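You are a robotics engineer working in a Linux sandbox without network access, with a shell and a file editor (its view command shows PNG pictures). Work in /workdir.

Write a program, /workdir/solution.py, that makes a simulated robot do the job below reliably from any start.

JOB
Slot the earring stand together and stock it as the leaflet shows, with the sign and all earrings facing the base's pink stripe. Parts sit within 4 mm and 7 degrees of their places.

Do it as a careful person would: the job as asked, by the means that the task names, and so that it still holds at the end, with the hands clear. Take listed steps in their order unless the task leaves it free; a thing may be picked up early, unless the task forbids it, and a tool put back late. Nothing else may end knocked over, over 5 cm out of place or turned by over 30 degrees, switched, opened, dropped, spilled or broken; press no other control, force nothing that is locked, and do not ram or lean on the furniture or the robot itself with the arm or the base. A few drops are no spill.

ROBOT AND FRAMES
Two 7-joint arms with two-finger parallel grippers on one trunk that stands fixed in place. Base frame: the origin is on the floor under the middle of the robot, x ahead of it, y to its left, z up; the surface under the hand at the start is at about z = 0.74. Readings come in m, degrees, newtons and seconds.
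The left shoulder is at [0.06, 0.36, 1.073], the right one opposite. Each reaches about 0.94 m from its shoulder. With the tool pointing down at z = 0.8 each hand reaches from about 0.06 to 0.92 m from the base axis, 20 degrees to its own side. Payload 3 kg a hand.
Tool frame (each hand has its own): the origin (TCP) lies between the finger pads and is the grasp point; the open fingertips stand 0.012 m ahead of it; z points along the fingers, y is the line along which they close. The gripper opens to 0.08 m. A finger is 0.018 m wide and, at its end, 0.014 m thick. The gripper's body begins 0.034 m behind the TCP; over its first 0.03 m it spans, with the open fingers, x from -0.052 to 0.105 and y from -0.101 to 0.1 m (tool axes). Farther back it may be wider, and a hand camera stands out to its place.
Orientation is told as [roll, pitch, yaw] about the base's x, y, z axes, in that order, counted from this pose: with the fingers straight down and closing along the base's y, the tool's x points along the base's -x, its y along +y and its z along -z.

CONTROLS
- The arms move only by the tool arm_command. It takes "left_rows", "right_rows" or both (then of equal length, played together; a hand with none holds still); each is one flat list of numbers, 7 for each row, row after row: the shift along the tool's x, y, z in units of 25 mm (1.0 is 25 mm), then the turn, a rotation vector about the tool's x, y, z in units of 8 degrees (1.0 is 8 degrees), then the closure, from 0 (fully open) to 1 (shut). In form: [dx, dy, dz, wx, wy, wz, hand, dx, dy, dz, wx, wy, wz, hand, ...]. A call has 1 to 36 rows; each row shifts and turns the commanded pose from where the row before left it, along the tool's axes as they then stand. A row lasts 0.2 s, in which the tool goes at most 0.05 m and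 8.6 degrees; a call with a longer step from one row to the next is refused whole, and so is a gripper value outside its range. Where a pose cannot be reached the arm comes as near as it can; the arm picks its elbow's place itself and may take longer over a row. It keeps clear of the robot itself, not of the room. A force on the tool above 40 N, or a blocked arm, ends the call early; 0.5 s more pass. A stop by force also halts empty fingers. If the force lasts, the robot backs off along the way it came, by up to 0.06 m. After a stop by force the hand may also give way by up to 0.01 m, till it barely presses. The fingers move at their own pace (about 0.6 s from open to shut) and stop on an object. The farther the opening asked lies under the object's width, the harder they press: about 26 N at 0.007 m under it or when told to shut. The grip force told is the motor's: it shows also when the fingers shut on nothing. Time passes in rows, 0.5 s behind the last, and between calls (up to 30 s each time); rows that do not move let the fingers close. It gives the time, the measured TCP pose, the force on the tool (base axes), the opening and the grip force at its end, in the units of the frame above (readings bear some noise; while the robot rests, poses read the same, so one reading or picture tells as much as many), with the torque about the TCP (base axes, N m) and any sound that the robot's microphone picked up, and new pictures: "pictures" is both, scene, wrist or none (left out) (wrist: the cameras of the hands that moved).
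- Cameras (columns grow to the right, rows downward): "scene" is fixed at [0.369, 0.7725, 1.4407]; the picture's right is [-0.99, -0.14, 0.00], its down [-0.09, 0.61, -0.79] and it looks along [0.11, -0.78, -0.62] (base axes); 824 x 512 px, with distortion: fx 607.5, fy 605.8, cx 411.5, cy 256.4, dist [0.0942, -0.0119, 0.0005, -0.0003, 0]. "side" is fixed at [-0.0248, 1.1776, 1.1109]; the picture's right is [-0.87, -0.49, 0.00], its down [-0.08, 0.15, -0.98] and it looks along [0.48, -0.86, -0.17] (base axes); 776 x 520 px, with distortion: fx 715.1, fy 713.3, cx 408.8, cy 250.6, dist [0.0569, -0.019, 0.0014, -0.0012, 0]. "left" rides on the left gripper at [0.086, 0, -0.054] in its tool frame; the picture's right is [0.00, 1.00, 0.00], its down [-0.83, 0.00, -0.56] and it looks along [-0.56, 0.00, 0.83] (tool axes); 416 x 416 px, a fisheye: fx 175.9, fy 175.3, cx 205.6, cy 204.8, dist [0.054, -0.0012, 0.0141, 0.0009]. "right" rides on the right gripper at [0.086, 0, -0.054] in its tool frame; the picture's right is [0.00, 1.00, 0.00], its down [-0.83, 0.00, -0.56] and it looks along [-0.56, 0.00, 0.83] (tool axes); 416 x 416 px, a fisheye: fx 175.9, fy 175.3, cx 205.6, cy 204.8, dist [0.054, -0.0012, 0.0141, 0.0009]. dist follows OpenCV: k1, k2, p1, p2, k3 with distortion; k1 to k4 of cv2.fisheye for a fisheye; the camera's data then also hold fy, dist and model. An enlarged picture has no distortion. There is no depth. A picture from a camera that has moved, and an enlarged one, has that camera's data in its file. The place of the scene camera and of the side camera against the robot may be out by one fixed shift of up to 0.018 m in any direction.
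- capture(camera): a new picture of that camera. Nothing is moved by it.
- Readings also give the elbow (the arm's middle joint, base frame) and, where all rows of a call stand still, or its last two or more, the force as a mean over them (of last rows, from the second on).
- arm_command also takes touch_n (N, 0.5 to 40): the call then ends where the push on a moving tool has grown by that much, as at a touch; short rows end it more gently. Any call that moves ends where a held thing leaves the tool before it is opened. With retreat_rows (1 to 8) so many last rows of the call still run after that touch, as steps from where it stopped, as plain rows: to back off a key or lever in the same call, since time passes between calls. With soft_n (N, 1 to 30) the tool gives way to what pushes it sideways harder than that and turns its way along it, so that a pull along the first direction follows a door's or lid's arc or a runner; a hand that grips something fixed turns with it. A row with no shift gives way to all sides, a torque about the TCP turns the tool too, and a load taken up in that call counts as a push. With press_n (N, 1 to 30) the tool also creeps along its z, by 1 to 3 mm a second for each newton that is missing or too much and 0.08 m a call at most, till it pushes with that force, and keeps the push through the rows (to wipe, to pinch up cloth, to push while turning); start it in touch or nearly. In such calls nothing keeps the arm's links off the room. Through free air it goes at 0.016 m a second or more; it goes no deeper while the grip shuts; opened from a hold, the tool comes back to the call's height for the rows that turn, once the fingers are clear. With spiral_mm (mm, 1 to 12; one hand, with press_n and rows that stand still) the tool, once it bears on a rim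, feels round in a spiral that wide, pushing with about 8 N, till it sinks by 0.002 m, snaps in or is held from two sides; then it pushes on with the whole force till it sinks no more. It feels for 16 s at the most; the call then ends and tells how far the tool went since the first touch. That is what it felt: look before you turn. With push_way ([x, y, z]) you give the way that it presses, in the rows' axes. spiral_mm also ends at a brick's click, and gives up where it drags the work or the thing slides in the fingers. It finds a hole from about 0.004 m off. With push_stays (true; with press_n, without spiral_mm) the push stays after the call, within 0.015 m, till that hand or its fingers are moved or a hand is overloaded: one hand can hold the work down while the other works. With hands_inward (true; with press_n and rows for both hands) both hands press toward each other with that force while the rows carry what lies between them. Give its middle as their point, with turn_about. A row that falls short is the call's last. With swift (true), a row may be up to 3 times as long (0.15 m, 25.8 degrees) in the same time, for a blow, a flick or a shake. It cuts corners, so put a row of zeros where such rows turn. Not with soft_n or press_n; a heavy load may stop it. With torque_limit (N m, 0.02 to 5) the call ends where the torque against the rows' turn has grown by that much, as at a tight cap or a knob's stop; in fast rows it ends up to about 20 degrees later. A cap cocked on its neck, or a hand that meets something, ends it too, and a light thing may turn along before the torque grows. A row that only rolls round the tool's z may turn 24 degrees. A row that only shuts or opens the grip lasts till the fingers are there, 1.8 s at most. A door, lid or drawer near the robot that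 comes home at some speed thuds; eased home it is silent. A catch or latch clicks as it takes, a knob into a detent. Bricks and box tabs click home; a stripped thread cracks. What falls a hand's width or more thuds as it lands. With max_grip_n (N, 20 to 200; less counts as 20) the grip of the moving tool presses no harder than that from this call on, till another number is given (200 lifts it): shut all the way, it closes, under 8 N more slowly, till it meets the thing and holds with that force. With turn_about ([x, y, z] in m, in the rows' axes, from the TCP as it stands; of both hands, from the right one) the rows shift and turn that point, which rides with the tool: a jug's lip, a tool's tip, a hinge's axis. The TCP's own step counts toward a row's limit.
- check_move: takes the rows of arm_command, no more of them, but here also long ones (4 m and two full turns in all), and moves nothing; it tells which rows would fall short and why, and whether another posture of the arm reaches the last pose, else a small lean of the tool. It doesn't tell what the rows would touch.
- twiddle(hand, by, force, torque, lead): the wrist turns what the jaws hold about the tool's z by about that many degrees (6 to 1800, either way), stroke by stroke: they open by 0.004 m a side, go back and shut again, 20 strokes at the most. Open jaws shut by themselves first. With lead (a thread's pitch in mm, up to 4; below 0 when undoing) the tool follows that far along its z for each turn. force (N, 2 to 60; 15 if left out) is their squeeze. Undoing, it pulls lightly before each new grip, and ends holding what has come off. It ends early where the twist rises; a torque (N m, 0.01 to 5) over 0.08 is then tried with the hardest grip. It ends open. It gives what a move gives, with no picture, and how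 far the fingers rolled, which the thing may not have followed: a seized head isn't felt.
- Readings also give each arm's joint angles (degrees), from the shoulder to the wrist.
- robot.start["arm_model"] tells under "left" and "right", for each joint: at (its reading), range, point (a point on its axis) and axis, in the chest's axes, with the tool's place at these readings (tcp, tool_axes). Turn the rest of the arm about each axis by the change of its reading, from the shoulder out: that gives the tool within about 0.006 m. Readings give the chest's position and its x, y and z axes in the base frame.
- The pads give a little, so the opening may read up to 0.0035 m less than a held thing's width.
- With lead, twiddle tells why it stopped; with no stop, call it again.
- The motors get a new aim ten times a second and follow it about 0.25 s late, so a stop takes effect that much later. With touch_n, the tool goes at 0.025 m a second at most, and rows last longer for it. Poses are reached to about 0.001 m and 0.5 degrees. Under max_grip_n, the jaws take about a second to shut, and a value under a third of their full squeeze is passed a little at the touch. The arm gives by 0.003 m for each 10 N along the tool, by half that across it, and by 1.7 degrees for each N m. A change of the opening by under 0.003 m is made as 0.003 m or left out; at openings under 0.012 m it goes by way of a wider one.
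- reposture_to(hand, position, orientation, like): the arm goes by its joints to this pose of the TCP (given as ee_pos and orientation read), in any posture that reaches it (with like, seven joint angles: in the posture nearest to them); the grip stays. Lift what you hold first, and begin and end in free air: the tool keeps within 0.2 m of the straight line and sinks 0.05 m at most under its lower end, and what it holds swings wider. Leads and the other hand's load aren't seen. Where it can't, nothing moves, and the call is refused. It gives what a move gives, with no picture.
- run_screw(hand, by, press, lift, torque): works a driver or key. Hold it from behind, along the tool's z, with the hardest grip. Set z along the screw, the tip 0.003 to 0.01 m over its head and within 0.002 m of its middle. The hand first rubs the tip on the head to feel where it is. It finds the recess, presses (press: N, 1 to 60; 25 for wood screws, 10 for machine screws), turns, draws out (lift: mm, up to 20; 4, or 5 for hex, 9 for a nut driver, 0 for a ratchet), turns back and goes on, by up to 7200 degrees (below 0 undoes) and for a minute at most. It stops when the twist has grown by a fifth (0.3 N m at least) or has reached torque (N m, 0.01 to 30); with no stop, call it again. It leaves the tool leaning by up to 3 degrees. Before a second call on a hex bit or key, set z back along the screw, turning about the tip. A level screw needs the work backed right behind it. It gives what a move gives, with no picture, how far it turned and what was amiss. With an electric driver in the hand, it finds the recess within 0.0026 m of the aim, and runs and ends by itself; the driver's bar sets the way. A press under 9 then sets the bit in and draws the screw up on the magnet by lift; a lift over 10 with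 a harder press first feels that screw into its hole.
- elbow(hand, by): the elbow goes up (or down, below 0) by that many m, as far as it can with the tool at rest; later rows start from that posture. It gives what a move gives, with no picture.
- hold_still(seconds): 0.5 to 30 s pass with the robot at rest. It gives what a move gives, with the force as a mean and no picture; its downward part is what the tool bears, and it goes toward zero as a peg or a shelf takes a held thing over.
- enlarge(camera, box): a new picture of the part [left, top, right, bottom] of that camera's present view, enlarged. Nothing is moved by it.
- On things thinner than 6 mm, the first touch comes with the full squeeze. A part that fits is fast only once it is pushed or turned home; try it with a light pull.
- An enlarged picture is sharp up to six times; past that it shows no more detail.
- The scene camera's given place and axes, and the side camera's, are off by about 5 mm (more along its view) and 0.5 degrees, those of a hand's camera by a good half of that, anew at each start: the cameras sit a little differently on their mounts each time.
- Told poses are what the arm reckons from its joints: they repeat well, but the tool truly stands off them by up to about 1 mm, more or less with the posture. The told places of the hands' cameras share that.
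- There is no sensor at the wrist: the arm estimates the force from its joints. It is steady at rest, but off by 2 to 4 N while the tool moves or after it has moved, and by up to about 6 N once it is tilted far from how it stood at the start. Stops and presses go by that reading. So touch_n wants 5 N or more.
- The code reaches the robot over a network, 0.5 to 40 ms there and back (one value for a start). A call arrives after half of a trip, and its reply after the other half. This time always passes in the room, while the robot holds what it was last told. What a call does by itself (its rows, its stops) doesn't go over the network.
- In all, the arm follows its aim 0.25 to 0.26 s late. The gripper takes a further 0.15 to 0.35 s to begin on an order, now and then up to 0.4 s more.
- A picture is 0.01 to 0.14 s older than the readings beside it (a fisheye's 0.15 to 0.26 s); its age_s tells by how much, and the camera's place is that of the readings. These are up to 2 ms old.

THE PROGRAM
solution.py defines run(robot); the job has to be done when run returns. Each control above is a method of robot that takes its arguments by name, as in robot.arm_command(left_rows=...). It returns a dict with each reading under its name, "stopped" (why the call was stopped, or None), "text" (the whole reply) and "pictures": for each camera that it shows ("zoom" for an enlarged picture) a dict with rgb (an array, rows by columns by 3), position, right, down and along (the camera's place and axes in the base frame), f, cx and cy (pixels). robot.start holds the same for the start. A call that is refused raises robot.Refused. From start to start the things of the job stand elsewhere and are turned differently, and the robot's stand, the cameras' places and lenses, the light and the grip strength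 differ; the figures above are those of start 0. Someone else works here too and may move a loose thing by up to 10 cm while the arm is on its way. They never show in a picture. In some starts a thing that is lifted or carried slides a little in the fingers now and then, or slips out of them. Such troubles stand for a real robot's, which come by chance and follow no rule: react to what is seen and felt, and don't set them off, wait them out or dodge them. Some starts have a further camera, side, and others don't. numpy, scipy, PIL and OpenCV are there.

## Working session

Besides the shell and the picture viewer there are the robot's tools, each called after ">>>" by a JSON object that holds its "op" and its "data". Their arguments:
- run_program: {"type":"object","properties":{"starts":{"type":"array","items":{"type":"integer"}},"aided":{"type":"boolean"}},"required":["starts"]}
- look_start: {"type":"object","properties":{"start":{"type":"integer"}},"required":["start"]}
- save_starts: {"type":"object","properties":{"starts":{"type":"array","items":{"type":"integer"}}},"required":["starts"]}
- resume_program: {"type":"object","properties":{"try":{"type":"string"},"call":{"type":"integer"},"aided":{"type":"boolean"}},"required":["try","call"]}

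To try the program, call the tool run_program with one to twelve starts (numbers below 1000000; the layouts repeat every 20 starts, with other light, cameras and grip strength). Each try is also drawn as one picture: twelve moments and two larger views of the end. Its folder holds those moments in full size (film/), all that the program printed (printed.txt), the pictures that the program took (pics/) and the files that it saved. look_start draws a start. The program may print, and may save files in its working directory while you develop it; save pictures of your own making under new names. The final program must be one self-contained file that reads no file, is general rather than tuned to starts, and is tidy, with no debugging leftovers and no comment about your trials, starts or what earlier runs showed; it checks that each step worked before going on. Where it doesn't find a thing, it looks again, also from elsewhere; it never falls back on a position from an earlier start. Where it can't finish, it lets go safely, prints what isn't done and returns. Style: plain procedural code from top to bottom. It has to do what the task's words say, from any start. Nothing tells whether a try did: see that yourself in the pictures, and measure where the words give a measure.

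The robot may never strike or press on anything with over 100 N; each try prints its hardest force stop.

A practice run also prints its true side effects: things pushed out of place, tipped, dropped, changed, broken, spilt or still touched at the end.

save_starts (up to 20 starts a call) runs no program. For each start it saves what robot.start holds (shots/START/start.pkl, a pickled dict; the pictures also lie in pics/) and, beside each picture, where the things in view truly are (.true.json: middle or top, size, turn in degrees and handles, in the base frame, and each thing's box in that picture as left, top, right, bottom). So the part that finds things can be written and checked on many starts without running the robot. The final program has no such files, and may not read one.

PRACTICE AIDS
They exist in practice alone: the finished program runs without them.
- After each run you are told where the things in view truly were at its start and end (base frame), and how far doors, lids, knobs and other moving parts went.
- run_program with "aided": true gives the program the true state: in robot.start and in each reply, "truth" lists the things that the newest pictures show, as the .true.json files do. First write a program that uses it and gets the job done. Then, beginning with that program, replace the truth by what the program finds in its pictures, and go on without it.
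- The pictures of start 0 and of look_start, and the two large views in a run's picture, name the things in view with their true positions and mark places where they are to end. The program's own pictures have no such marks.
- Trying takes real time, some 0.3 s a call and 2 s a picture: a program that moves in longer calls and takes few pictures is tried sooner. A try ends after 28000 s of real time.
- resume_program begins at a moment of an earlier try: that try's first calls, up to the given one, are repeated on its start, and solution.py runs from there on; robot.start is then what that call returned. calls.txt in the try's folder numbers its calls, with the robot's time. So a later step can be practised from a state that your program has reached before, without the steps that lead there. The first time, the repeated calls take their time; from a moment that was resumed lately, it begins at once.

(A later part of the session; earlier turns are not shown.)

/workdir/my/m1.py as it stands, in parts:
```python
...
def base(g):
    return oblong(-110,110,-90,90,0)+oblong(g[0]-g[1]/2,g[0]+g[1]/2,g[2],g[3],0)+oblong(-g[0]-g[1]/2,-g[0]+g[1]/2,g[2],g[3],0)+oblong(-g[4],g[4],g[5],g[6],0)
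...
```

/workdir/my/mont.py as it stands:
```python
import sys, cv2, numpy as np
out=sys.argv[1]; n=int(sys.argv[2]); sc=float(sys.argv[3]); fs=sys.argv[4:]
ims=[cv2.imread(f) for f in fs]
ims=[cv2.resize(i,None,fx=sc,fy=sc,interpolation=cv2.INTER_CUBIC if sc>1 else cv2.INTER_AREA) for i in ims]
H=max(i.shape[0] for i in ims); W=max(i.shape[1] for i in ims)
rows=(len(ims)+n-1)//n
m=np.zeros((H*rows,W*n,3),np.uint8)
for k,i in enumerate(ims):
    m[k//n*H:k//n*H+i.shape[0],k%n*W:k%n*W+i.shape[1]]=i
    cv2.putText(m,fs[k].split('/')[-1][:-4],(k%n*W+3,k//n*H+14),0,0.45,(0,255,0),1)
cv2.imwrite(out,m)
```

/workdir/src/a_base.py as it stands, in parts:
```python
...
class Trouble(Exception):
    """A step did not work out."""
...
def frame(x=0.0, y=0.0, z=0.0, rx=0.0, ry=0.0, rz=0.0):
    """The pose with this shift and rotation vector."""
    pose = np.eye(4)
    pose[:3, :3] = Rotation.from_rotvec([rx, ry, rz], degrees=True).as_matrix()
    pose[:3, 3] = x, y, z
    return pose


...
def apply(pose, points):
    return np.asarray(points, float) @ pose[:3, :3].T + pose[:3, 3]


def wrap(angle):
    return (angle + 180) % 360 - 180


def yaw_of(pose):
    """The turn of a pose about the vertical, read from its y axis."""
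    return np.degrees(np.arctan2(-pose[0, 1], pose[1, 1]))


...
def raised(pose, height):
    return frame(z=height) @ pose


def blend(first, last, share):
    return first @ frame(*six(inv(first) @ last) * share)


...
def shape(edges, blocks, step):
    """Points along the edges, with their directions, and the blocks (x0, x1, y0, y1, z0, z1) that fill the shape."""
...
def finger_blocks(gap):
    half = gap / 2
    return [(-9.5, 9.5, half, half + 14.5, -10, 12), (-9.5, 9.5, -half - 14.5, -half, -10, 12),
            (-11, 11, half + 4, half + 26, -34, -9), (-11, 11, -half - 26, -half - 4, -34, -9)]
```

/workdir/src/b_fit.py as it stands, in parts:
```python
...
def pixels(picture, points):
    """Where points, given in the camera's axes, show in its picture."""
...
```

View /workdir/start0/pics/000_scene.png

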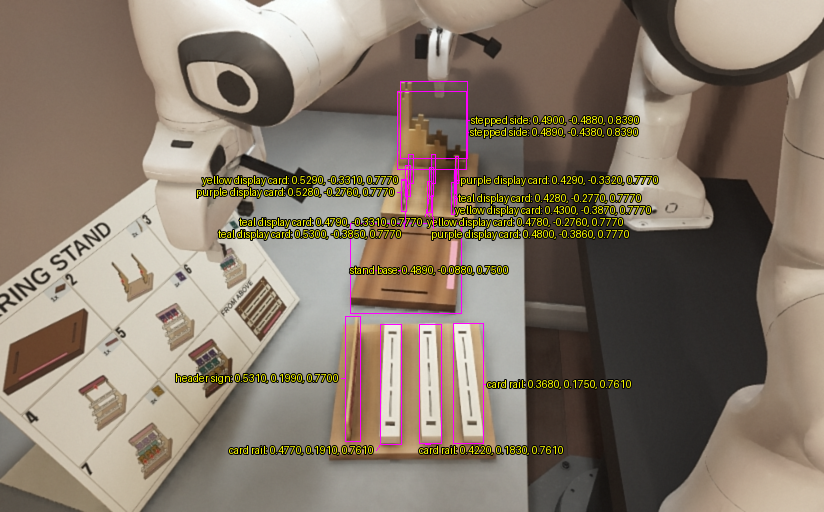

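```bash
cd /workdir && ls start0/pics shots/0/pics pics; cat my/e3.py my/e4.py; python3 - <<'E'
import json
t=json.load(open('shots/0/pics/000_scene.true.json'))
print(json.dumps(t)[:5000])
E
```

```text
pics:

shots/0/pics:
000_left.json
000_left.png
000_left.true.json
000_right.json
000_right.png
000_right.true.json
000_scene.json
000_scene.png
000_scene.true.json
000_side.json
000_side.png
000_side.true.json

start0/pics:
000_left.json
000_left.png
000_right.json
000_right.png
000_scene.json
000_scene.png
000_side.json
000_side.png
def run(robot):
    upd(robot.start)
    go(robot,'left',[0.45,0.25,1.1],[0,0,0])
    # side
    grip(robot,'right',0.025)
    go(robot,'right',[0.552,-0.437,0.98],[0,0,1])
    go(robot,'right',[0.552,-0.437,0.905],[0,0,1],step=0.02)
    grip(robot,'right',0)
    cap(robot,'right','side_grasped')
    go(robot,'right',[0.552,-0.437,0.95],[0,0,1],step=0.005)
    go(robot,'right',[0.552,-0.437,1.12],[0,0,1])
    go(robot,'right',[0.55,-0.12,1.12],[0,0,0])
    go(robot,'left',[0.49,0.06,1.02],[0,-50,-90]); st(robot,'left')
    cap(robot,'right','side_held'); zoom(robot,'right',[0.48,-0.12,1.03],80,'side_held')
    cap(robot,'left','side_held')
    zoom(robot,'left',[0.49,-0.12,1.05],80,'side_all')
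    zoom(robot,'left',[0.44,-0.12,0.99],35,'side_a')
    zoom(robot,'left',[0.53,-0.12,0.99],35,'side_b')
    zoom(robot,'left',[0.51,-0.12,1.05],35,'side_c')
    go(robot,'left',[0.45,0.25,1.1],[0,0,0])
    go(robot,'right',[0.552,-0.437,1.12],[0,0,1])
    go(robot,'right',[0.552,-0.437,0.93],[0,0,1])
    go(robot,'right',[0.552,-0.437,0.905],[0,0,1],step=0.003,touch_n=8)
    grip(robot,'right',0.025)
    go(robot,'right',[0.552,-0.437,1.0],[0,0,1])
    # card
    go(robot,'right',[0.428,-0.277,1.0],[0,0,91])
    go(robot,'right',[0.428,-0.277,0.85],[0,0,91])
    go(robot,'right',[0.428,-0.277,0.801],[0,0,91],step=0.01)
    cap(robot,'right','card_pre');
    grip(robot,'right',0)
    go(robot,'right',[0.428,-0.277,0.83],[0,0,91],step=0.005)
    go(robot,'right',[0.428,-0.277,1.05],[0,0,91])
    go(robot,'right',[0.49,-0.12,1.05],[0,0,180])
    go(robot,'right',[0.49,-0.12,1.05],[0,0,180])
    go(robot,'left',[0.49,0.04,0.98],[0,-50,-90]); st(robot,'left')
    cap(robot,'right','card_held'); zoom(robot,'right',[0.49,-0.12,1.03],50,'card_held')
    cap(robot,'left','card_held'); zoom(robot,'left',[0.49,-0.12,1.03],35,'card_back')
    go(robot,'left',[0.49,0.14,0.98],[0,-50,-90])
    go(robot,'right',[0.49,-0.12,1.05],[0,0,90]); 
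    go(robot,'left',[0.49,0.04,0.98],[0,-50,-90]); st(robot,'left')
    zoom(robot,'left',[0.49,-0.12,1.03],35,'card_edge')
    go(robot,'left',[0.49,0.14,0.98],[0,-50,-90])
    go(robot,'right',[0.49,-0.12,1.05],[0,0,0]); 
    go(robot,'left',[0.49,0.04,0.98],[0,-50,-90]); st(robot,'left')
    zoom(robot,'left',[0.49,-0.12,1.03],35,'card_front')
    go(robot,'left',[0.45,0.25,1.1],[0,0,0])
    go(robot,'right',[0.428,-0.277,1.05],[0,0,91])
    go(robot,'right',[0.428,-0.277,0.83],[0,0,91])
    go(robot,'right',[0.428,-0.277,0.801],[0,0,91],step=0.003,touch_n=8)
    grip(robot,'right',0.025)
    go(robot,'right',[0.428,-0.277,1.05],[0,0,91])
    grip(robot,'right',0.08)
    # sign
    grip(robot,'left',0.025)
    go(robot,'left',[0.531,0.199,0.9],[0,0,-82])
    go(robot,'left',[0.531,0.199,0.783],[0,0,-82],step=0.02)
    grip(robot,'left',0)
    go(robot,'left',[0.531,0.199,0.81],[0,0,-82],step=0.005)
    go(robot,'left',[0.5,0.1,1.05],[0,0,-82])
    go(robot,'left',[0.5,0.1,1.05],[0,0,-180+180])
    go(robot,'right',[0.5,-0.1,0.98],[0,-50,90]); st(robot,'right')
    cap(robot,'left','sign_held'); zoom(robot,'left',[0.45,0.1,1.05],110,'sign_held')
    cap(robot,'right','sign_held'); zoom(robot,'right',[0.5,0.1,1.03],80,'sign_all'); zoom(robot,'right',[0.43,0.1,1.03],35,'sign_a'); zoom(robot,'right',[0.57,0.1,1.03],35,'sign_b')
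    go(robot,'right',[0.45,-0.25,1.05],[0,0,90])
    go(robot,'left',[0.531,0.199,1.0],[0,0,-82])
    go(robot,'left',[0.531,0.199,0.81],[0,0,-82])
    go(robot,'left',[0.531,0.199,0.783],[0,0,-82],step=0.003,touch_n=8)
    grip(robot,'left',0.04)
    go(robot,'left',[0.531,0.199,0.9],[0,0,-82])
    # rail
    go(robot,'left',[0.422,0.183,0.9],[0,0,-82])
    go(robot,'left',[0.422,0.183,0.768],[0,0,-82],step=0.02)
    grip(robot,'left',0)
    go(robot,'left',[0.5,0.1,1.05],[0,0,-82])
    go(robot,'left',[0.5,0.1,1.05],[-60,0,0])
    go(robot,'right',[0.5,-0.1,0.98],[0,-50,90]); st(robot,'right')
    cap(robot,'left','rail_held'); zoom(robot,'left',[0.45,0.1,1.05],110,'rail_held')
    cap(robot,'right','rail_held'); zoom(robot,'right',[0.5,0.1,1.05],80,'rail_all'); zoom(robot,'right',[0.43,0.1,1.05],35,'rail_a')
    dump()
def run(robot):
    upd(robot.start)
    go(robot,'left',[0.45,0.45,1.1],[0,0,0])
    B=np.array([0.489,-0.088,0.76])
    for yaw,z in ((0,0.98),(80,0.88),(-70,0.88)):
        d=rz(yaw)@np.array([-0.04 if z<0.9 else -0.09,0,0])
        go(robot,'right',[B[0]+d[0],B[1]+d[1],z],[0,0,yaw]); st(robot,'right')
        cap(robot,'right','base')
        zoom(robot,'right',B,100,'base')
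    # base slot, straight from above
    go(robot,'right',[0.55,-0.003,0.80],[0,0,2]); st(robot,'right')
    cap(robot,'right','slot'); zoom(robot,'right',[0.486,-0.003,0.76],75,'slot'); zoom(robot,'right',[0.452,-0.004,0.76],35,'slot'); zoom(robot,'right',[0.522,-0.002,0.76],35,'slot')
    go(robot,'right',[0.55,-0.003,0.9],[0,0,2])
    # rail along its length
    go(robot,'right',[0.368,0.175,0.9],[0,0,98])
    go(robot,'right',[0.368,0.175,0.79],[0,0,98]); st(robot,'right')
    cap(robot,'right','rail'); zoom(robot,'right',[0.380,0.09,0.769],35,'rail'); zoom(robot,'right',[0.375,0.124,0.769],55,'rail'); zoom(robot,'right',[0.368,0.175,0.769],35,'rail')
    go(robot,'right',[0.368,0.175,0.9],[0,0,98])
    # post tops
    go(robot,'right',[0.55,-0.25,1.0],[0,0,0])
    go(robot,'right',[0.55,-0.33,0.93],[0,-35,-90]); st(robot,'right')
    cap(robot,'right','post'); zoom(robot,'right',[0.552,-0.437,0.92],35,'post')
    go(robot,'right',[0.5,-0.25,1.05],[0,0,0])
    # the left hand, seen by the right camera
    go(robot,'left',[0.5,0.15,1.05],[0,0,0])
    go(robot,'right',[0.5,-0.08,1.05],[0,-56,90]); st(robot,'right')
    cap(robot,'right','hand0'); zoom(robot,'right',[0.48,0.15,1.11],65,'hand0')
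    go(robot,'left',[0.5,0.2,1.05],[0,0,90-180]); st(robot,'right')
    cap(robot,'right','hand1'); zoom(robot,'right',[0.5,0.2,1.11],65,'hand1')
    go(robot,'left',[0.5,0.2,1.05],[0,0,80]); st(robot,'right')
    cap(robot,'right','hand2'); zoom(robot,'right',[0.5,0.2,1.11],65,'hand2')
    go(robot,'left',[0.45,0.45,1.1],[0,0,0])
    go(robot,'right',[0.5,-0.1,0.95],[0,0,0])
    # repeatability of a short descent
    for p,y in (([0.5,-0.1,0.90],0),([0.65,-0.05,0.92],90)):
        p=np.array(p); go(robot,'right',p+[0,0,0.02],[0,0,y]); b=np.zeros(3)
        for k in range(8):
            go(robot,'right',p+b+[0,0,0.006],[0,0,y],step=0.006)
            go(robot,'right',p+b,[0,0,y],step=0.002)
            e=np.array(S['right_ee_pos'])-p; print('ERR',np.round(e*1000,1),np.round(b*1000,2),S['right_orientation'])
            if k>=2: b-=0.7*e
    dump()
{"time_s": 0.0, "things": [{"name": "stand base", "centre": [0.489, -0.088, 0.75], "size": [0.22, 0.18, 0.02], "yaw": -88.0, "tilt": 0, "foot_top_z": [0.74, 0.76], "box": [350, 223, 461, 313]}, {"name": "stepped side", "centre": [0.489, -0.438, 0.839], "size": [0.006, 0.15, 0.187], "yaw": -89.0, "tilt": 0, "foot_top_z": [0.746, 0.933], "box": [397, 91, 466, 169]}, {"name": "stepped side", "centre": [0.49, -0.488, 0.839], "size": [0.006, 0.15, 0.187], "yaw": -89.0, "tilt": 0, "foot_top_z": [0.746, 0.933], "box": [400, 81, 467, 158]}, {"name": "teal display card", "centre": [0.428, -0.277, 0.777], "size": [0.044, 0.002, 0.058], "yaw": -89.0, "tilt": 2, "foot_top_z": [0.748, 0.806], "box": [451, 182, 454, 214]}, {"name": "purple display card", "centre": [0.429, -0.332, 0.777], "size": [0.044, 0.002, 0.058], "yaw": -89.0, "tilt": 2, "foot_top_z": [0.748, 0.806], "box": [454, 169, 456, 196]}, {"name": "yellow display card", "centre":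 [0.43, -0.387, 0.777], "size": [0.044, 0.002, 0.058], "yaw": -89.0, "tilt": 2, "foot_top_z": [0.748, 0.806], "box": [455, 156, 458, 183]}, {"name": "yellow display card", "centre": [0.478, -0.276, 0.777], "size": [0.044, 0.002, 0.058], "yaw": -89.0, "tilt": 2, "foot_top_z": [0.748, 0.806], "box": [427, 181, 431, 212]}, {"name": "teal display card", "centre": [0.479, -0.331, 0.777], "size": [0.044, 0.002, 0.058], "yaw": -89.0, "tilt": 2, "foot_top_z": [0.748, 0.806], "box": [429, 167, 433, 196]}, {"name": "purple display card", "centre": [0.48, -0.386, 0.777], "size": [0.044, 0.002, 0.058], "yaw": -89.0, "tilt": 2, "foot_top_z": [0.748, 0.806], "box": [431, 154, 435, 183]}, {"name": "purple display card", "centre": [0.528, -0.276, 0.777], "size": [0.044, 0.002, 0.058], "yaw": -89.0, "tilt": 2, "foot_top_z": [0.748, 0.806], "box": [401, 179, 406, 211]}, {"name": "yellow display card", "centre": [0.529, -0.331, 0.777], "size": [0.044, 0.002, 0.058], "yaw": -89.0, "tilt": 2, "foot_top_z": [0.748, 0.806], "box": [405, 165, 410, 196]}, {"name": "teal display card", "centre": [0.53, -0.385, 0.777], "size": [0.044, 0.002, 0.058], "yaw": -89.0, "tilt": 2, "foot_top_z": [0.748, 0.806], "box": [408, 154, 413, 183]}, {"name": "card rail", "centre": [0.368, 0.175, 0.761], "size": [0.21, 0.026, 0.015], "yaw": -82.0, "tilt": 0, "foot_top_z": [0.754, 0.769], "box": [453, 323, 483, 443]}, {"name": "card rail", "centre": [0.422, 0.183, 0.761], "size": [0.21, 0.026, 0.015], "yaw": -82.0, "tilt": 0, "foot_top_z": [0.754, 0.769], "box": [419, 324, 441, 443]}, {"name": "card rail", "centre": [0.477, 0.191, 0.761], "size": [0.21, 0.026, 0.015], "yaw": -82.0, "tilt": 0, "foot_top_z": [0.754, 0.769], "box": [380, 324, 401, 444]}, {"name": "header sign", "centre": [0.531, 0.199, 0.77], "size": [0.2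, 0.004, 0.052], "yaw": -82.0, "tilt": 0, "foot_top_z": [0.744, 0.796], "box": [345, 316, 360, 441]}]}
```

```bash
cd /workdir && python3 - <<'E'
import pickle,json,glob,numpy as np
s=pickle.load(open('shots/0/start.pkl','rb'))
print([k for k in s])
am=s['arm_model']
print(json.dumps(am['right'],default=lambda a:np.asarray(a).tolist())[:1800])
print({k:(v if k!='rgb' else v.shape) for k,v in s['pictures']['right'].items()})
for n in range(20):
    s=pickle.load(open(f'shots/{n}/start.pkl','rb'))
    T={}
    for f in glob.glob(f'shots/{n}/pics/*.true.json'):
        for t in json.load(open(f))['things']: T[(t['name'],tuple(t['centre']))]=t
    g=lambda nm:[(int(t['centre'][0]*1000),int(t['centre'][1]*1000),int(t['yaw'])) for t in T.values() if t['name']==nm]
    print(n,'base',g('stand base'),'sides',g('stepped side'),'sign',g('header sign'),'rails',g('card rail'),'L',[int(1000*v) for v in s['left_ee_pos']],'R',[int(1000*v) for v in s['right_ee_pos']],s['chest position'], s['left_orientation'][2], s['right_orientation'][2], len(T))
E
```

```text
['stopped', 'text', 'time', 'left_ee_pos', 'left_orientation', 'left_contact_force', 'left_torque', 'left_finger_gap', 'left_gripper_force', 'left_joint angles', 'left_elbow', 'right_ee_pos', 'right_orientation', 'right_contact_force', 'right_torque', 'right_finger_gap', 'right_gripper_force', 'right_joint angles', 'right_elbow', 'chest position', 'chest axes', 'pictures', 'arm_model']
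{"at": [-3.95, -17.51, 1.22, 151.3, 0.51, 46.21, -3.12], "range": [[-164.0, 164.0], [-99.0, 99.0], [-164.0, 164.0], [6.0, 174.0], [-164.0, 164.0], [-33.0, 179.0], [-209.0, 119.0]], "point": [[0.06, -0.36, 0.0], [0.06, -0.36, 0.0], [-0.0349, -0.3534, 0.3014], [0.0437, -0.3571, 0.3262], [0.3776, -0.3747, 0.12], [0.3776, -0.3747, 0.12], [0.4654, -0.3796, 0.013]], "axis": [[0.0, 0.0, 1.0], [0.0689, 0.9976, 0.0], [-0.3002, 0.0207, 0.9537], [0.0487, 0.9988, -0.0064], [0.7208, -0.0396, -0.6921], [0.0549, 0.9985, 0.0001], [0.0, 0.0001, -1.0]], "slides": [false, false, false, false, false, false, false], "tcp": [0.4654, -0.3795, -0.087], "tool_axes": [[-1.0, 0.0005, 0.0], [0.0005, 1.0, 0.0001], [0.0, 0.0001, -1.0]]}
{'position': array([ 0.3797, -0.3794,  1.0398]), 'right': array([-0.001,  1.   , -0.001]), 'down': array([0.8267, 0.0014, 0.5626]), 'along': array([ 5.626e-01, -3.000e-04, -8.267e-01]), 'f': 175.9, 'cx': 205.6, 'cy': 204.8, 'fy': 175.3, 'dist': array([ 0.054 , -0.0012,  0.0141,  0.0009]), 'model': 'fisheye', 'age_s': 0.242, 'rgb': (416, 416, 3)}
0 base [(489, -88, -88)] sides [(489, -438, -89), (490, -488, -89)] sign [(531, 199, -82)] rails [(368, 175, -82), (422, 183, -82), (477, 191, -82)] L [661, 209, 1028] R [465, -379, 986] [0.0, -0.0001, 1.0729] 0.0 0.0 16
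1 base [(501, -47, -96)] sides [(483, -392, -85), (487, -441, -85)] sign [(537, 233, -98)] rails [(374, 256, -98), (428, 248, -98), (483, 241, -98)] L [588, 167, 1032] R [610, -283, 1008] [-0.0001, -0.0001, 1.0732] 0.1 0.0 16
2 base [(402, -28, -75)] sides [(464, -392, -81), (472, -441, -81)] sign [(516, 284, -82)] rails [(353, 261, -82), (407, 269, -82), (464, 251, 99)] L [482, 209, 1048] R [599, -288, 998] [-0.0002, -0.0001, 1.0728] 0.0 0.0 16
3 base [(391, -6, 178)] sides [(441, -393, -82), (447, -443, -82)] sign [(482, 241, -85)] rails [(318, 225, -85), (373, 230, -85), (428, 235, -85)] L [681, 159, 1065] R [567, -289, 1034] [-0.0001, -0.0, 1.0729] 0.0 0.0 16
4 base [(590, -49, 168)] sides [(639, -387, -90), (639, -437, -90)] sign [(687, 209, -97)] rails [(523, 229, -97), (577, 189, 79), (632, 215, -97)] L [592, 176, 1043] R [515, -269, 1030] [0.0001, 0.0, 1.073] 0.0 0.0 16
5 base [(632, -39, -88)] sides [(631, -387, -91), (630, -437, -91)] sign [(691, 212, -105)] rails [(511, 262, 55), (585, 240, -105), (651, 243, -98)] L [531, 182, 1018] R [530, -316, 1020] [0.0001, -0.0, 1.0731] 0.1 0.0 16
6 base [(442, -106, -91)] sides [(418, -485, -93), (416, -535, -93)] sign [(513, 171, -81)] rails [(350, 145, -81), (404, 154, -81), (459, 163, -81)] L [406, 56, 1055] R [451, -296, 1007] [-0.0001, -0.0001, 1.0729] 0.1 0.1 16
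7 base [(415, 6, -92)] sides [(439, -337, -90), (439, -387, -90)] sign [(515, 301, -85)] rails [(313, 245, 88), (406, 291, -85), (461, 296, -85)] L [492, 189, 1031] R [568, -234, 984] [-0.0001, 0.0002, 1.0731] 0.1 0.1 16
8 base [(435, -80, -96)] sides [(417, -437, -85), (421, -486, -85)] sign [(493, 196, -96)] rails [(329, 214, -96), (384, 208, -96), (439, 202, -96)] L [641, 126, 1042] R [449, -331, 1085] [-0.0, 0.0, 1.073] 0.0 0.0 16
9 base [(425, -32, -97)] sides [(444, -386, -87), (446, -435, -87)] sign [(504, 226, -95)] rails [(340, 242, -95), (395, 237, -95), (450, 231, -95)] L [667, 152, 1079] R [531, -283, 1038] [-0.0, -0.0002, 1.0728] 0.0 0.1 16
10 base [(499, 52, -84)] sides [(507, -288, -86), (511, -338, -86)] sign [(543, 311, -103)] rails [(382, 347, -103), (436, 335, -103), (489, 323, -103)] L [594, 364, 1017] R [514, -194, 985] [-0.0, -0.0001, 1.0728] 0.0 0.0 16
11 base [(486, 58, 96)] sides [(521, -286, -94), (517, -336, -94)] sign [(568, 336, -87)] rails [(360, 376, 68), (458, 331, -87), (501, 369, 89)] L [537, 327, 1023] R [572, -154, 1054] [-0.0001, -0.0001, 1.0727] 0.0 -0.1 16
12 base [(646, -55, -84)] sides [(642, -388, -90), (642, -438, -90)] sign [(704, 225, -97)] rails [(541, 245, -97), (595, 239, -97), (650, 232, -97)] L [489, 200, 992] R [483, -289, 997] [-0.0, -0.0, 1.0731] 0.2 0.0 16
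13 base [(514, -80, -4)] sides [(589, -437, -90), (589, -487, -90)] sign [(662, 236, -79)] rails [(471, 154, 111), (553, 216, -79), (627, 208, -74)] L [577, 195, 1077] R [551, -378, 1019] [0.0, 0.0003, 1.0731] 0.0 0.0 16
14 base [(532, -6, -93)] sides [(566, -340, -86), (570, -390, -86)] sign [(575, 270, -95)] rails [(421, 363, 91), (465, 279, -95), (518, 239, -87)] L [520, 242, 1001] R [640, -240, 1056] [-0.0, -0.0, 1.0729] 0.1 0.1 16
15 base [(415, 79, 175)] sides [(489, -287, -90), (489, -337, -90)] sign [(537, 360, -81)] rails [(374, 335, -81), (422, 400, -87), (483, 352, -81)] L [556, 328, 1009] R [660, -161, 1063] [0.0, -0.0001, 1.073] 0.0 0.0 16
16 base [(668, -83, -92)] sides [(728, -437, -85), (733, -486, -85)] sign [(744, 198, -107)] rails [(573, 295, -99), (639, 229, -107), (691, 213, -107)] L [634, 228, 1000] R [262, -592, 1014] [0.0001, 0.0, 1.073] 0.0 0.0 16
17 base [(647, -53, -90)] sides [(668, -386, -87), (671, -436, -87)] sign [(685, 214, -94)] rails [(521, 225, -94), (576, 222, -94), (630, 218, -94)] L [563, 146, 1091] R [536, -330, 1030] [0.0, -0.0001, 1.0729] 0.0 0.0 16
18 base [(367, -98, -88)] sides [(450, -438, -78), (460, -487, -78)] sign [(517, 184, -97)] rails [(354, 202, -97), (408, 196, -97), (463, 190, -97)] L [553, 146, 1030] R [527, -385, 1053] [-0.0001, -0.0001, 1.073] 0.0 0.1 16
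19 base [(602, -33, -168)] sides [(660, -390, -72), (676, -438, -72)] sign [(707, 246, -93)] rails [(542, 253, -93), (597, 251, -93), (671, 323, 90)] L [535, 155, 1080] R [270, -584, 1095] [-0.0001, -0.0, 1.073] 0.0 0.0 16
```

```bash
cd /workdir && python3 my/mont.py my/a.png 4 0.5 $(for n in 1 2 4 5 7 11 12 13 14 16 17 19; do echo shots/$n/pics/000_scene.png; done)
```

```text
(no output)
```

View /workdir/my/a.png

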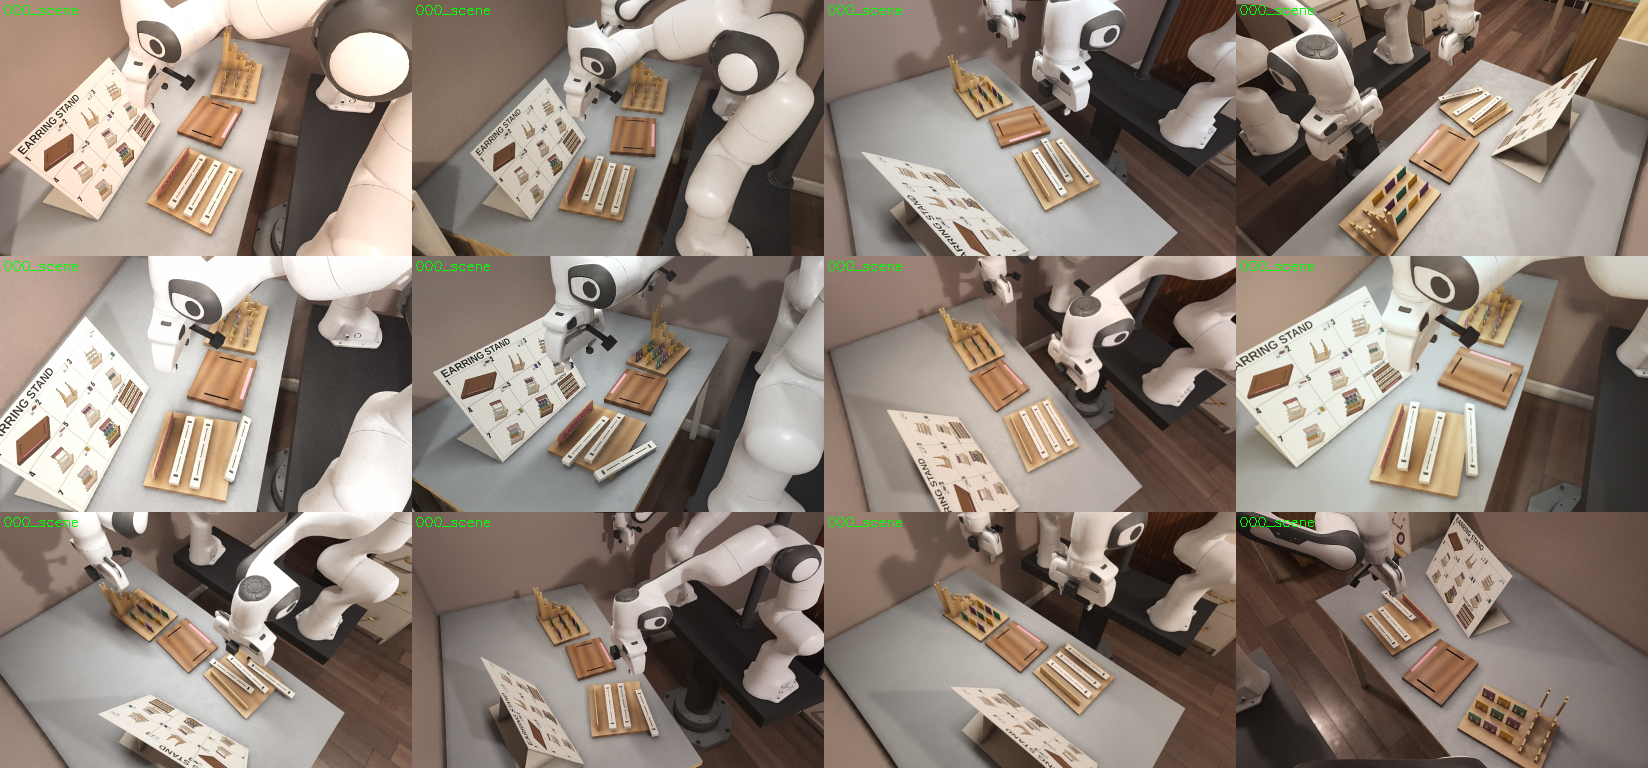

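```bash
cd /workdir && cat > src/c_move.py <<'E'
# ---------------------------------------------------------------- moving the hands

OUTWARD = {'left': 1, 'right': -1}
OTHER = {'left': 'right', 'right': 'left'}


def call(control, **arguments):
    reply = getattr(state['robot'], control)(**arguments)
    state['readings'].update(reply)
    return reply


def tool(hand):
    """The measured pose of a hand's tool."""
    readings = state['readings']
    pose = frame(*np.array(readings[hand + '_ee_pos']) * 1000)
    pose[:3, :3] = Rotation.from_euler('xyz', readings[hand + '_orientation'], degrees=True).as_matrix()
    return pose @ DOWN


def gap_of(hand):
    return state['readings'][hand + '_finger_gap'] * 1000


def drive(hand, poses, step=45, **options):
    """Moves the tool through the poses, so many mm a row at most; tells whether it came through without a stop."""
    rows, aim = [], state['aim'][hand]
    for pose in poses:
        start = aim
        move = six(inv(start) @ pose)
        count = int(np.ceil(max(norm(move[:3]) / step, norm(move[3:]) / min(8, step), 1)))
        for k in range(count):
            ahead = blend(start, pose, (k + 1) / count)
            rows += [*six(inv(aim) @ ahead) / [25, 25, 25, 8, 8, 8], 1 - state['opening'][hand] / 80]
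            aim = ahead
    for first in range(0, len(rows), 36 * 7):
        reply = call('arm_command', **{hand + '_rows': [float(v) for v in rows[first:first + 36 * 7]]}, **options)
        if reply['stopped']:
            state['aim'][hand] = tool(hand)
            return False
    state['aim'][hand] = aim
    return True


def grip(hand, opening):
    state['opening'][hand] = opening
    drive(hand, [state['aim'][hand]])


def settle_on(hand, goal, point=(0, 0, 0)):
    """Brings a point of the tool to its goal from just above, as exactly as the joints allow."""
    for attempt in range(5):
        miss = six(inv(goal) @ tool(hand))
        off = apply(tool(hand), point) - apply(goal, point)
        if attempt and norm(off[:2]) < 0.3 + 0.05 * attempt and abs(off[2]) < 0.7 and norm(miss[3:]) < 0.3:
            return
        aim = state['aim'][hand] @ frame(*-miss * 0.8) if attempt else goal
        if not drive(hand, [raised(aim, 6), raised(aim, 4), raised(aim, 2), aim], step=12):
            raise Trouble('the hand met something')


def shoulder(hand):
    joint = state['readings']['arm_model'][hand]['point'][1]
    return (np.array(state['readings']['chest position']) + joint) * 1000


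def wrist_turn(hand, pose):
    """How far the last joint stands from the middle of its range at this pose."""
    x, y, _ = pose[:3, 3] - shoulder(hand)
    return wrap(yaw_of(pose) - np.degrees(np.arctan2(y, x)) + 45 * OUTWARD[hand])


def reach_left(hand, pose):
    """How much farther the arm could stretch at this pose."""
    out = apply(pose, (0, 0, -207)) - shoulder(hand)
    across = out - pose[:3, 2] * (out @ pose[:3, 2])
    return 719 - norm(out - 88 * across / norm(across))


def strain(hand, pose):
    """Nothing for an easy pose, and 1 or more for one at the arm's limits."""
    return max(1 - (reach_left(hand, pose) - 8) / 50, 0) ** 2 + max((abs(wrist_turn(hand, pose)) - 115) / 40, 0) ** 2


def obstacles(but=None):
    """Points on the edges of all that stands on the table."""
    return np.concatenate([apply(thing['pose'], thing['shape']['points'])
                           for thing in state['things'] if thing is not but] + [state['keep out']])


def clearance(pose, blocks, points):
    """The least distance from the blocks at this pose to the points and to the table."""
    blocks = np.asarray(blocks, float)
    low, high = blocks[:, 0::2], blocks[:, 1::2]
    heights = apply(pose, (low + high) / 2)[:, 2] - (high - low) / 2 @ abs(pose[2, :3])
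    local = apply(inv(pose), points)
    local = local[((local > low.min(0) - 40) & (local < high.max(0) + 40)).all(1), None]
    apart = norm(np.maximum(np.maximum(low - local, local - high), 0), axis=2)
    return min(apart.min(initial=40), heights.min() - TABLE)


def hand_blocks(opening):
    return HAND_BODY + HAND_CAMERA + finger_blocks(opening)


def way_across(hand, start, goal):
    """Poses from start to goal that turn the wrist the way round that its range allows."""
    bearings = [np.degrees(np.arctan2(*(pose[:3, 3] - shoulder(hand))[1::-1])) for pose in (start, goal)]
    turn = bearings[1] - bearings[0] + wrist_turn(hand, goal) - wrist_turn(hand, start)
    shift = goal[:3, 3] - start[:3, 3]
    unturned = frame(*start[:3, 3], rz=-turn) @ frame(*-goal[:3, 3]) @ goal
    count = int(np.ceil(max(norm(shift) / 44, (abs(turn) + norm(six(inv(start) @ unturned)[3:])) / 7.9, 1)))
    return [frame(*start[:3, 3] + share * shift, rz=share * turn) @ frame(*-start[:3, 3]) @ blend(start, unturned, share)
            for share in np.linspace(0, 1, count + 1)]


def go(hand, goal):
    """Takes the hand and its load up, across at the lowest height that is free, and down to the goal."""
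    start, held = state['aim'][hand], state['held'][hand]
    points = obstacles(but=held)

    def room(pose):
        load = clearance(pose @ held['hold'], held['shape']['blocks'], points) if held else 40
        return min(clearance(pose, hand_blocks(gap_of(hand)), points), load)

    needed = min(18, room(start) - 1, room(goal) - 1)
    for height in np.arange(min(start[2, 3], goal[2, 3]), 1250, 15):
        across = way_across(hand, *[raised(pose, max(height - pose[2, 3], 0)) for pose in (start, goal)])
        between = [blend(a, b, 0.5) for a, b in zip(across, across[1:])]
        if all(room(pose) >= (needed if len(across) < 4 else 18) for pose in across + between):
            break
    rise = across[:1] * 2 if across[0][2, 3] > start[2, 3] else []
    fall = [across[-1], goal] if across[-1][2, 3] > goal[2, 3] else []
    if not drive(hand, rise + across[1:] + fall):
        raise Trouble('the hand met something on its way')
    if norm(tool(hand)[:3, 3] - goal[:3, 3]) > 8:
        state['aim'][hand] = tool(hand)
        raise Trouble('the hand fell short of its goal')


def park(hand):
    go(hand, frame(340, 430 * OUTWARD[hand], 1080) @ DOWN)


# ---------------------------------------------------------------- looking

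def told_place(picture):
    place = frame(*np.array(picture['position']) * 1000)
    place[:3, :3] = Rotation.from_matrix(np.c_[picture['right'], picture['down'], picture['along']]).as_matrix()
    return place


def view_of(hand, picture):
    """A picture of a hand's camera, with the camera's true place and what of the hands may be in the way."""
    solids = [(tool(hand), HAND_BODY + finger_blocks(gap_of(hand))),
              (tool(OTHER[hand]), hand_blocks(gap_of(OTHER[hand])))]
    return {'picture': picture, 'place': told_place(picture) @ state['lens error'][hand], 'solids': solids,
            'tool': told_place(picture) @ inv(state['mount'][hand])}


def look(hand, points, margin=8):
    """An enlarged view of these points from the hand's camera, taken at rest."""
    if state['rested'] != state['readings']['time']:
        state['rested'] = call('hold_still', seconds=0.5)['time']
    lens = state['lens'][hand]
    spots = pixels(lens, apply(inv(tool(hand) @ state['mount'][hand]), points))
    size = lens['rgb'].shape[0]
    half = np.clip(np.ptp(spots, axis=0).max() / 2 + margin, size / 12, size / 3)
    middle = np.clip((spots.min(0) + spots.max(0)) / 2, half + 20, size - half - 20)
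    box = [int(v) for v in np.r_[middle - half, middle + half]]
    return view_of(hand, call('enlarge', camera=hand, box=box)['pictures']['zoom'])


def outline(thing, pose=None):
    return apply(thing['pose'] if pose is None else pose, thing['shape']['points'])


def solids_around(but):
    return [(thing['pose'], thing['shape']['blocks']) for thing in state['things'] if thing not in but]


def watching(point, heading, height, back=0.0, pitch=0.0):
    """A tool pose with the camera at this height over a point, and so far back from it along the heading."""
    return frame(*point, rz=heading) @ frame(-back, 0, height, ry=-pitch) @ DOWN @ frame(-86, 0, 54)
E
cat > src/d_tmp.py <<'E'
def calibrate(hand, base):
    """Finds how the hand's camera sits on its mount from views of the base at three headings."""
    marks = []
    x, y, _ = base['pose'][:3, 3] - shoulder(hand)
    middle = np.degrees(np.arctan2(y, x)) - 45 * OUTWARD[hand]
    for turn, height, back in ((0, 260, 130), (70, 190, 70), (-70, 190, 70)):
        go(hand, watching(base['pose'][:3, 3], middle + turn * OUTWARD[hand] * -1 + 20 * OUTWARD[hand], height, back))
        view = look(hand, outline(base))
        found = fit([view], BASE, base['pose'], (4, 4, 2.5, 0.4, 0.4, 1.2), solids_around([base]))
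        print('cal', hand, round(found['support'], 2), six(inv(base['pose']) @ found['pose']))
        if found['support'] < 0.4:
            raise Trouble('the base was not seen')
        base['pose'] = frame(*found['pose'][:2, 3], TABLE + 20, rz=yaw_of(found['pose']))
        marks += found['marks']

    def misses(values):
        pose = base['pose'] @ frame(*values[6:9], rz=values[9])
        return np.concatenate([((pixels(view['picture'], apply(inv(view['place'] @ frame(*values[:6])) @ pose, points))
                                 - spots) * normals).sum(1) for view, points, spots, normals in marks] + [values[8:9] * 3])

    result = least_squares(misses, np.zeros(10), loss='soft_l1', f_scale=0.4)
    values = result.x
    state['lens error'][hand] = state['lens error'][hand] @ frame(*values[:6])
    base['pose'] = base['pose'] @ frame(*values[6:8], rz=values[9])
    print('K', hand, values, np.median(abs(result.fun)))


def begin(robot):
    start = robot.start
    state.update({'robot': robot, 'readings': dict(start), 'things': [], 'keep out': np.zeros((0, 3)), 'rested': None})
    state['aim'] = {hand: tool(hand) for hand in OTHER}
    state['opening'] = {hand: 80 for hand in OTHER}
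    state['held'] = {hand: None for hand in OTHER}
    state['lens'] = {hand: start['pictures'][hand] for hand in OTHER}
    state['mount'] = {hand: inv(tool(hand)) @ told_place(state['lens'][hand]) for hand in OTHER}
    state['lens error'] = {hand: np.eye(4) for hand in OTHER}
E
grep -n "thing not in but" src/c_move.py
```

```text
179:    return [(thing['pose'], thing['shape']['blocks']) for thing in state['things'] if thing not in but]
```

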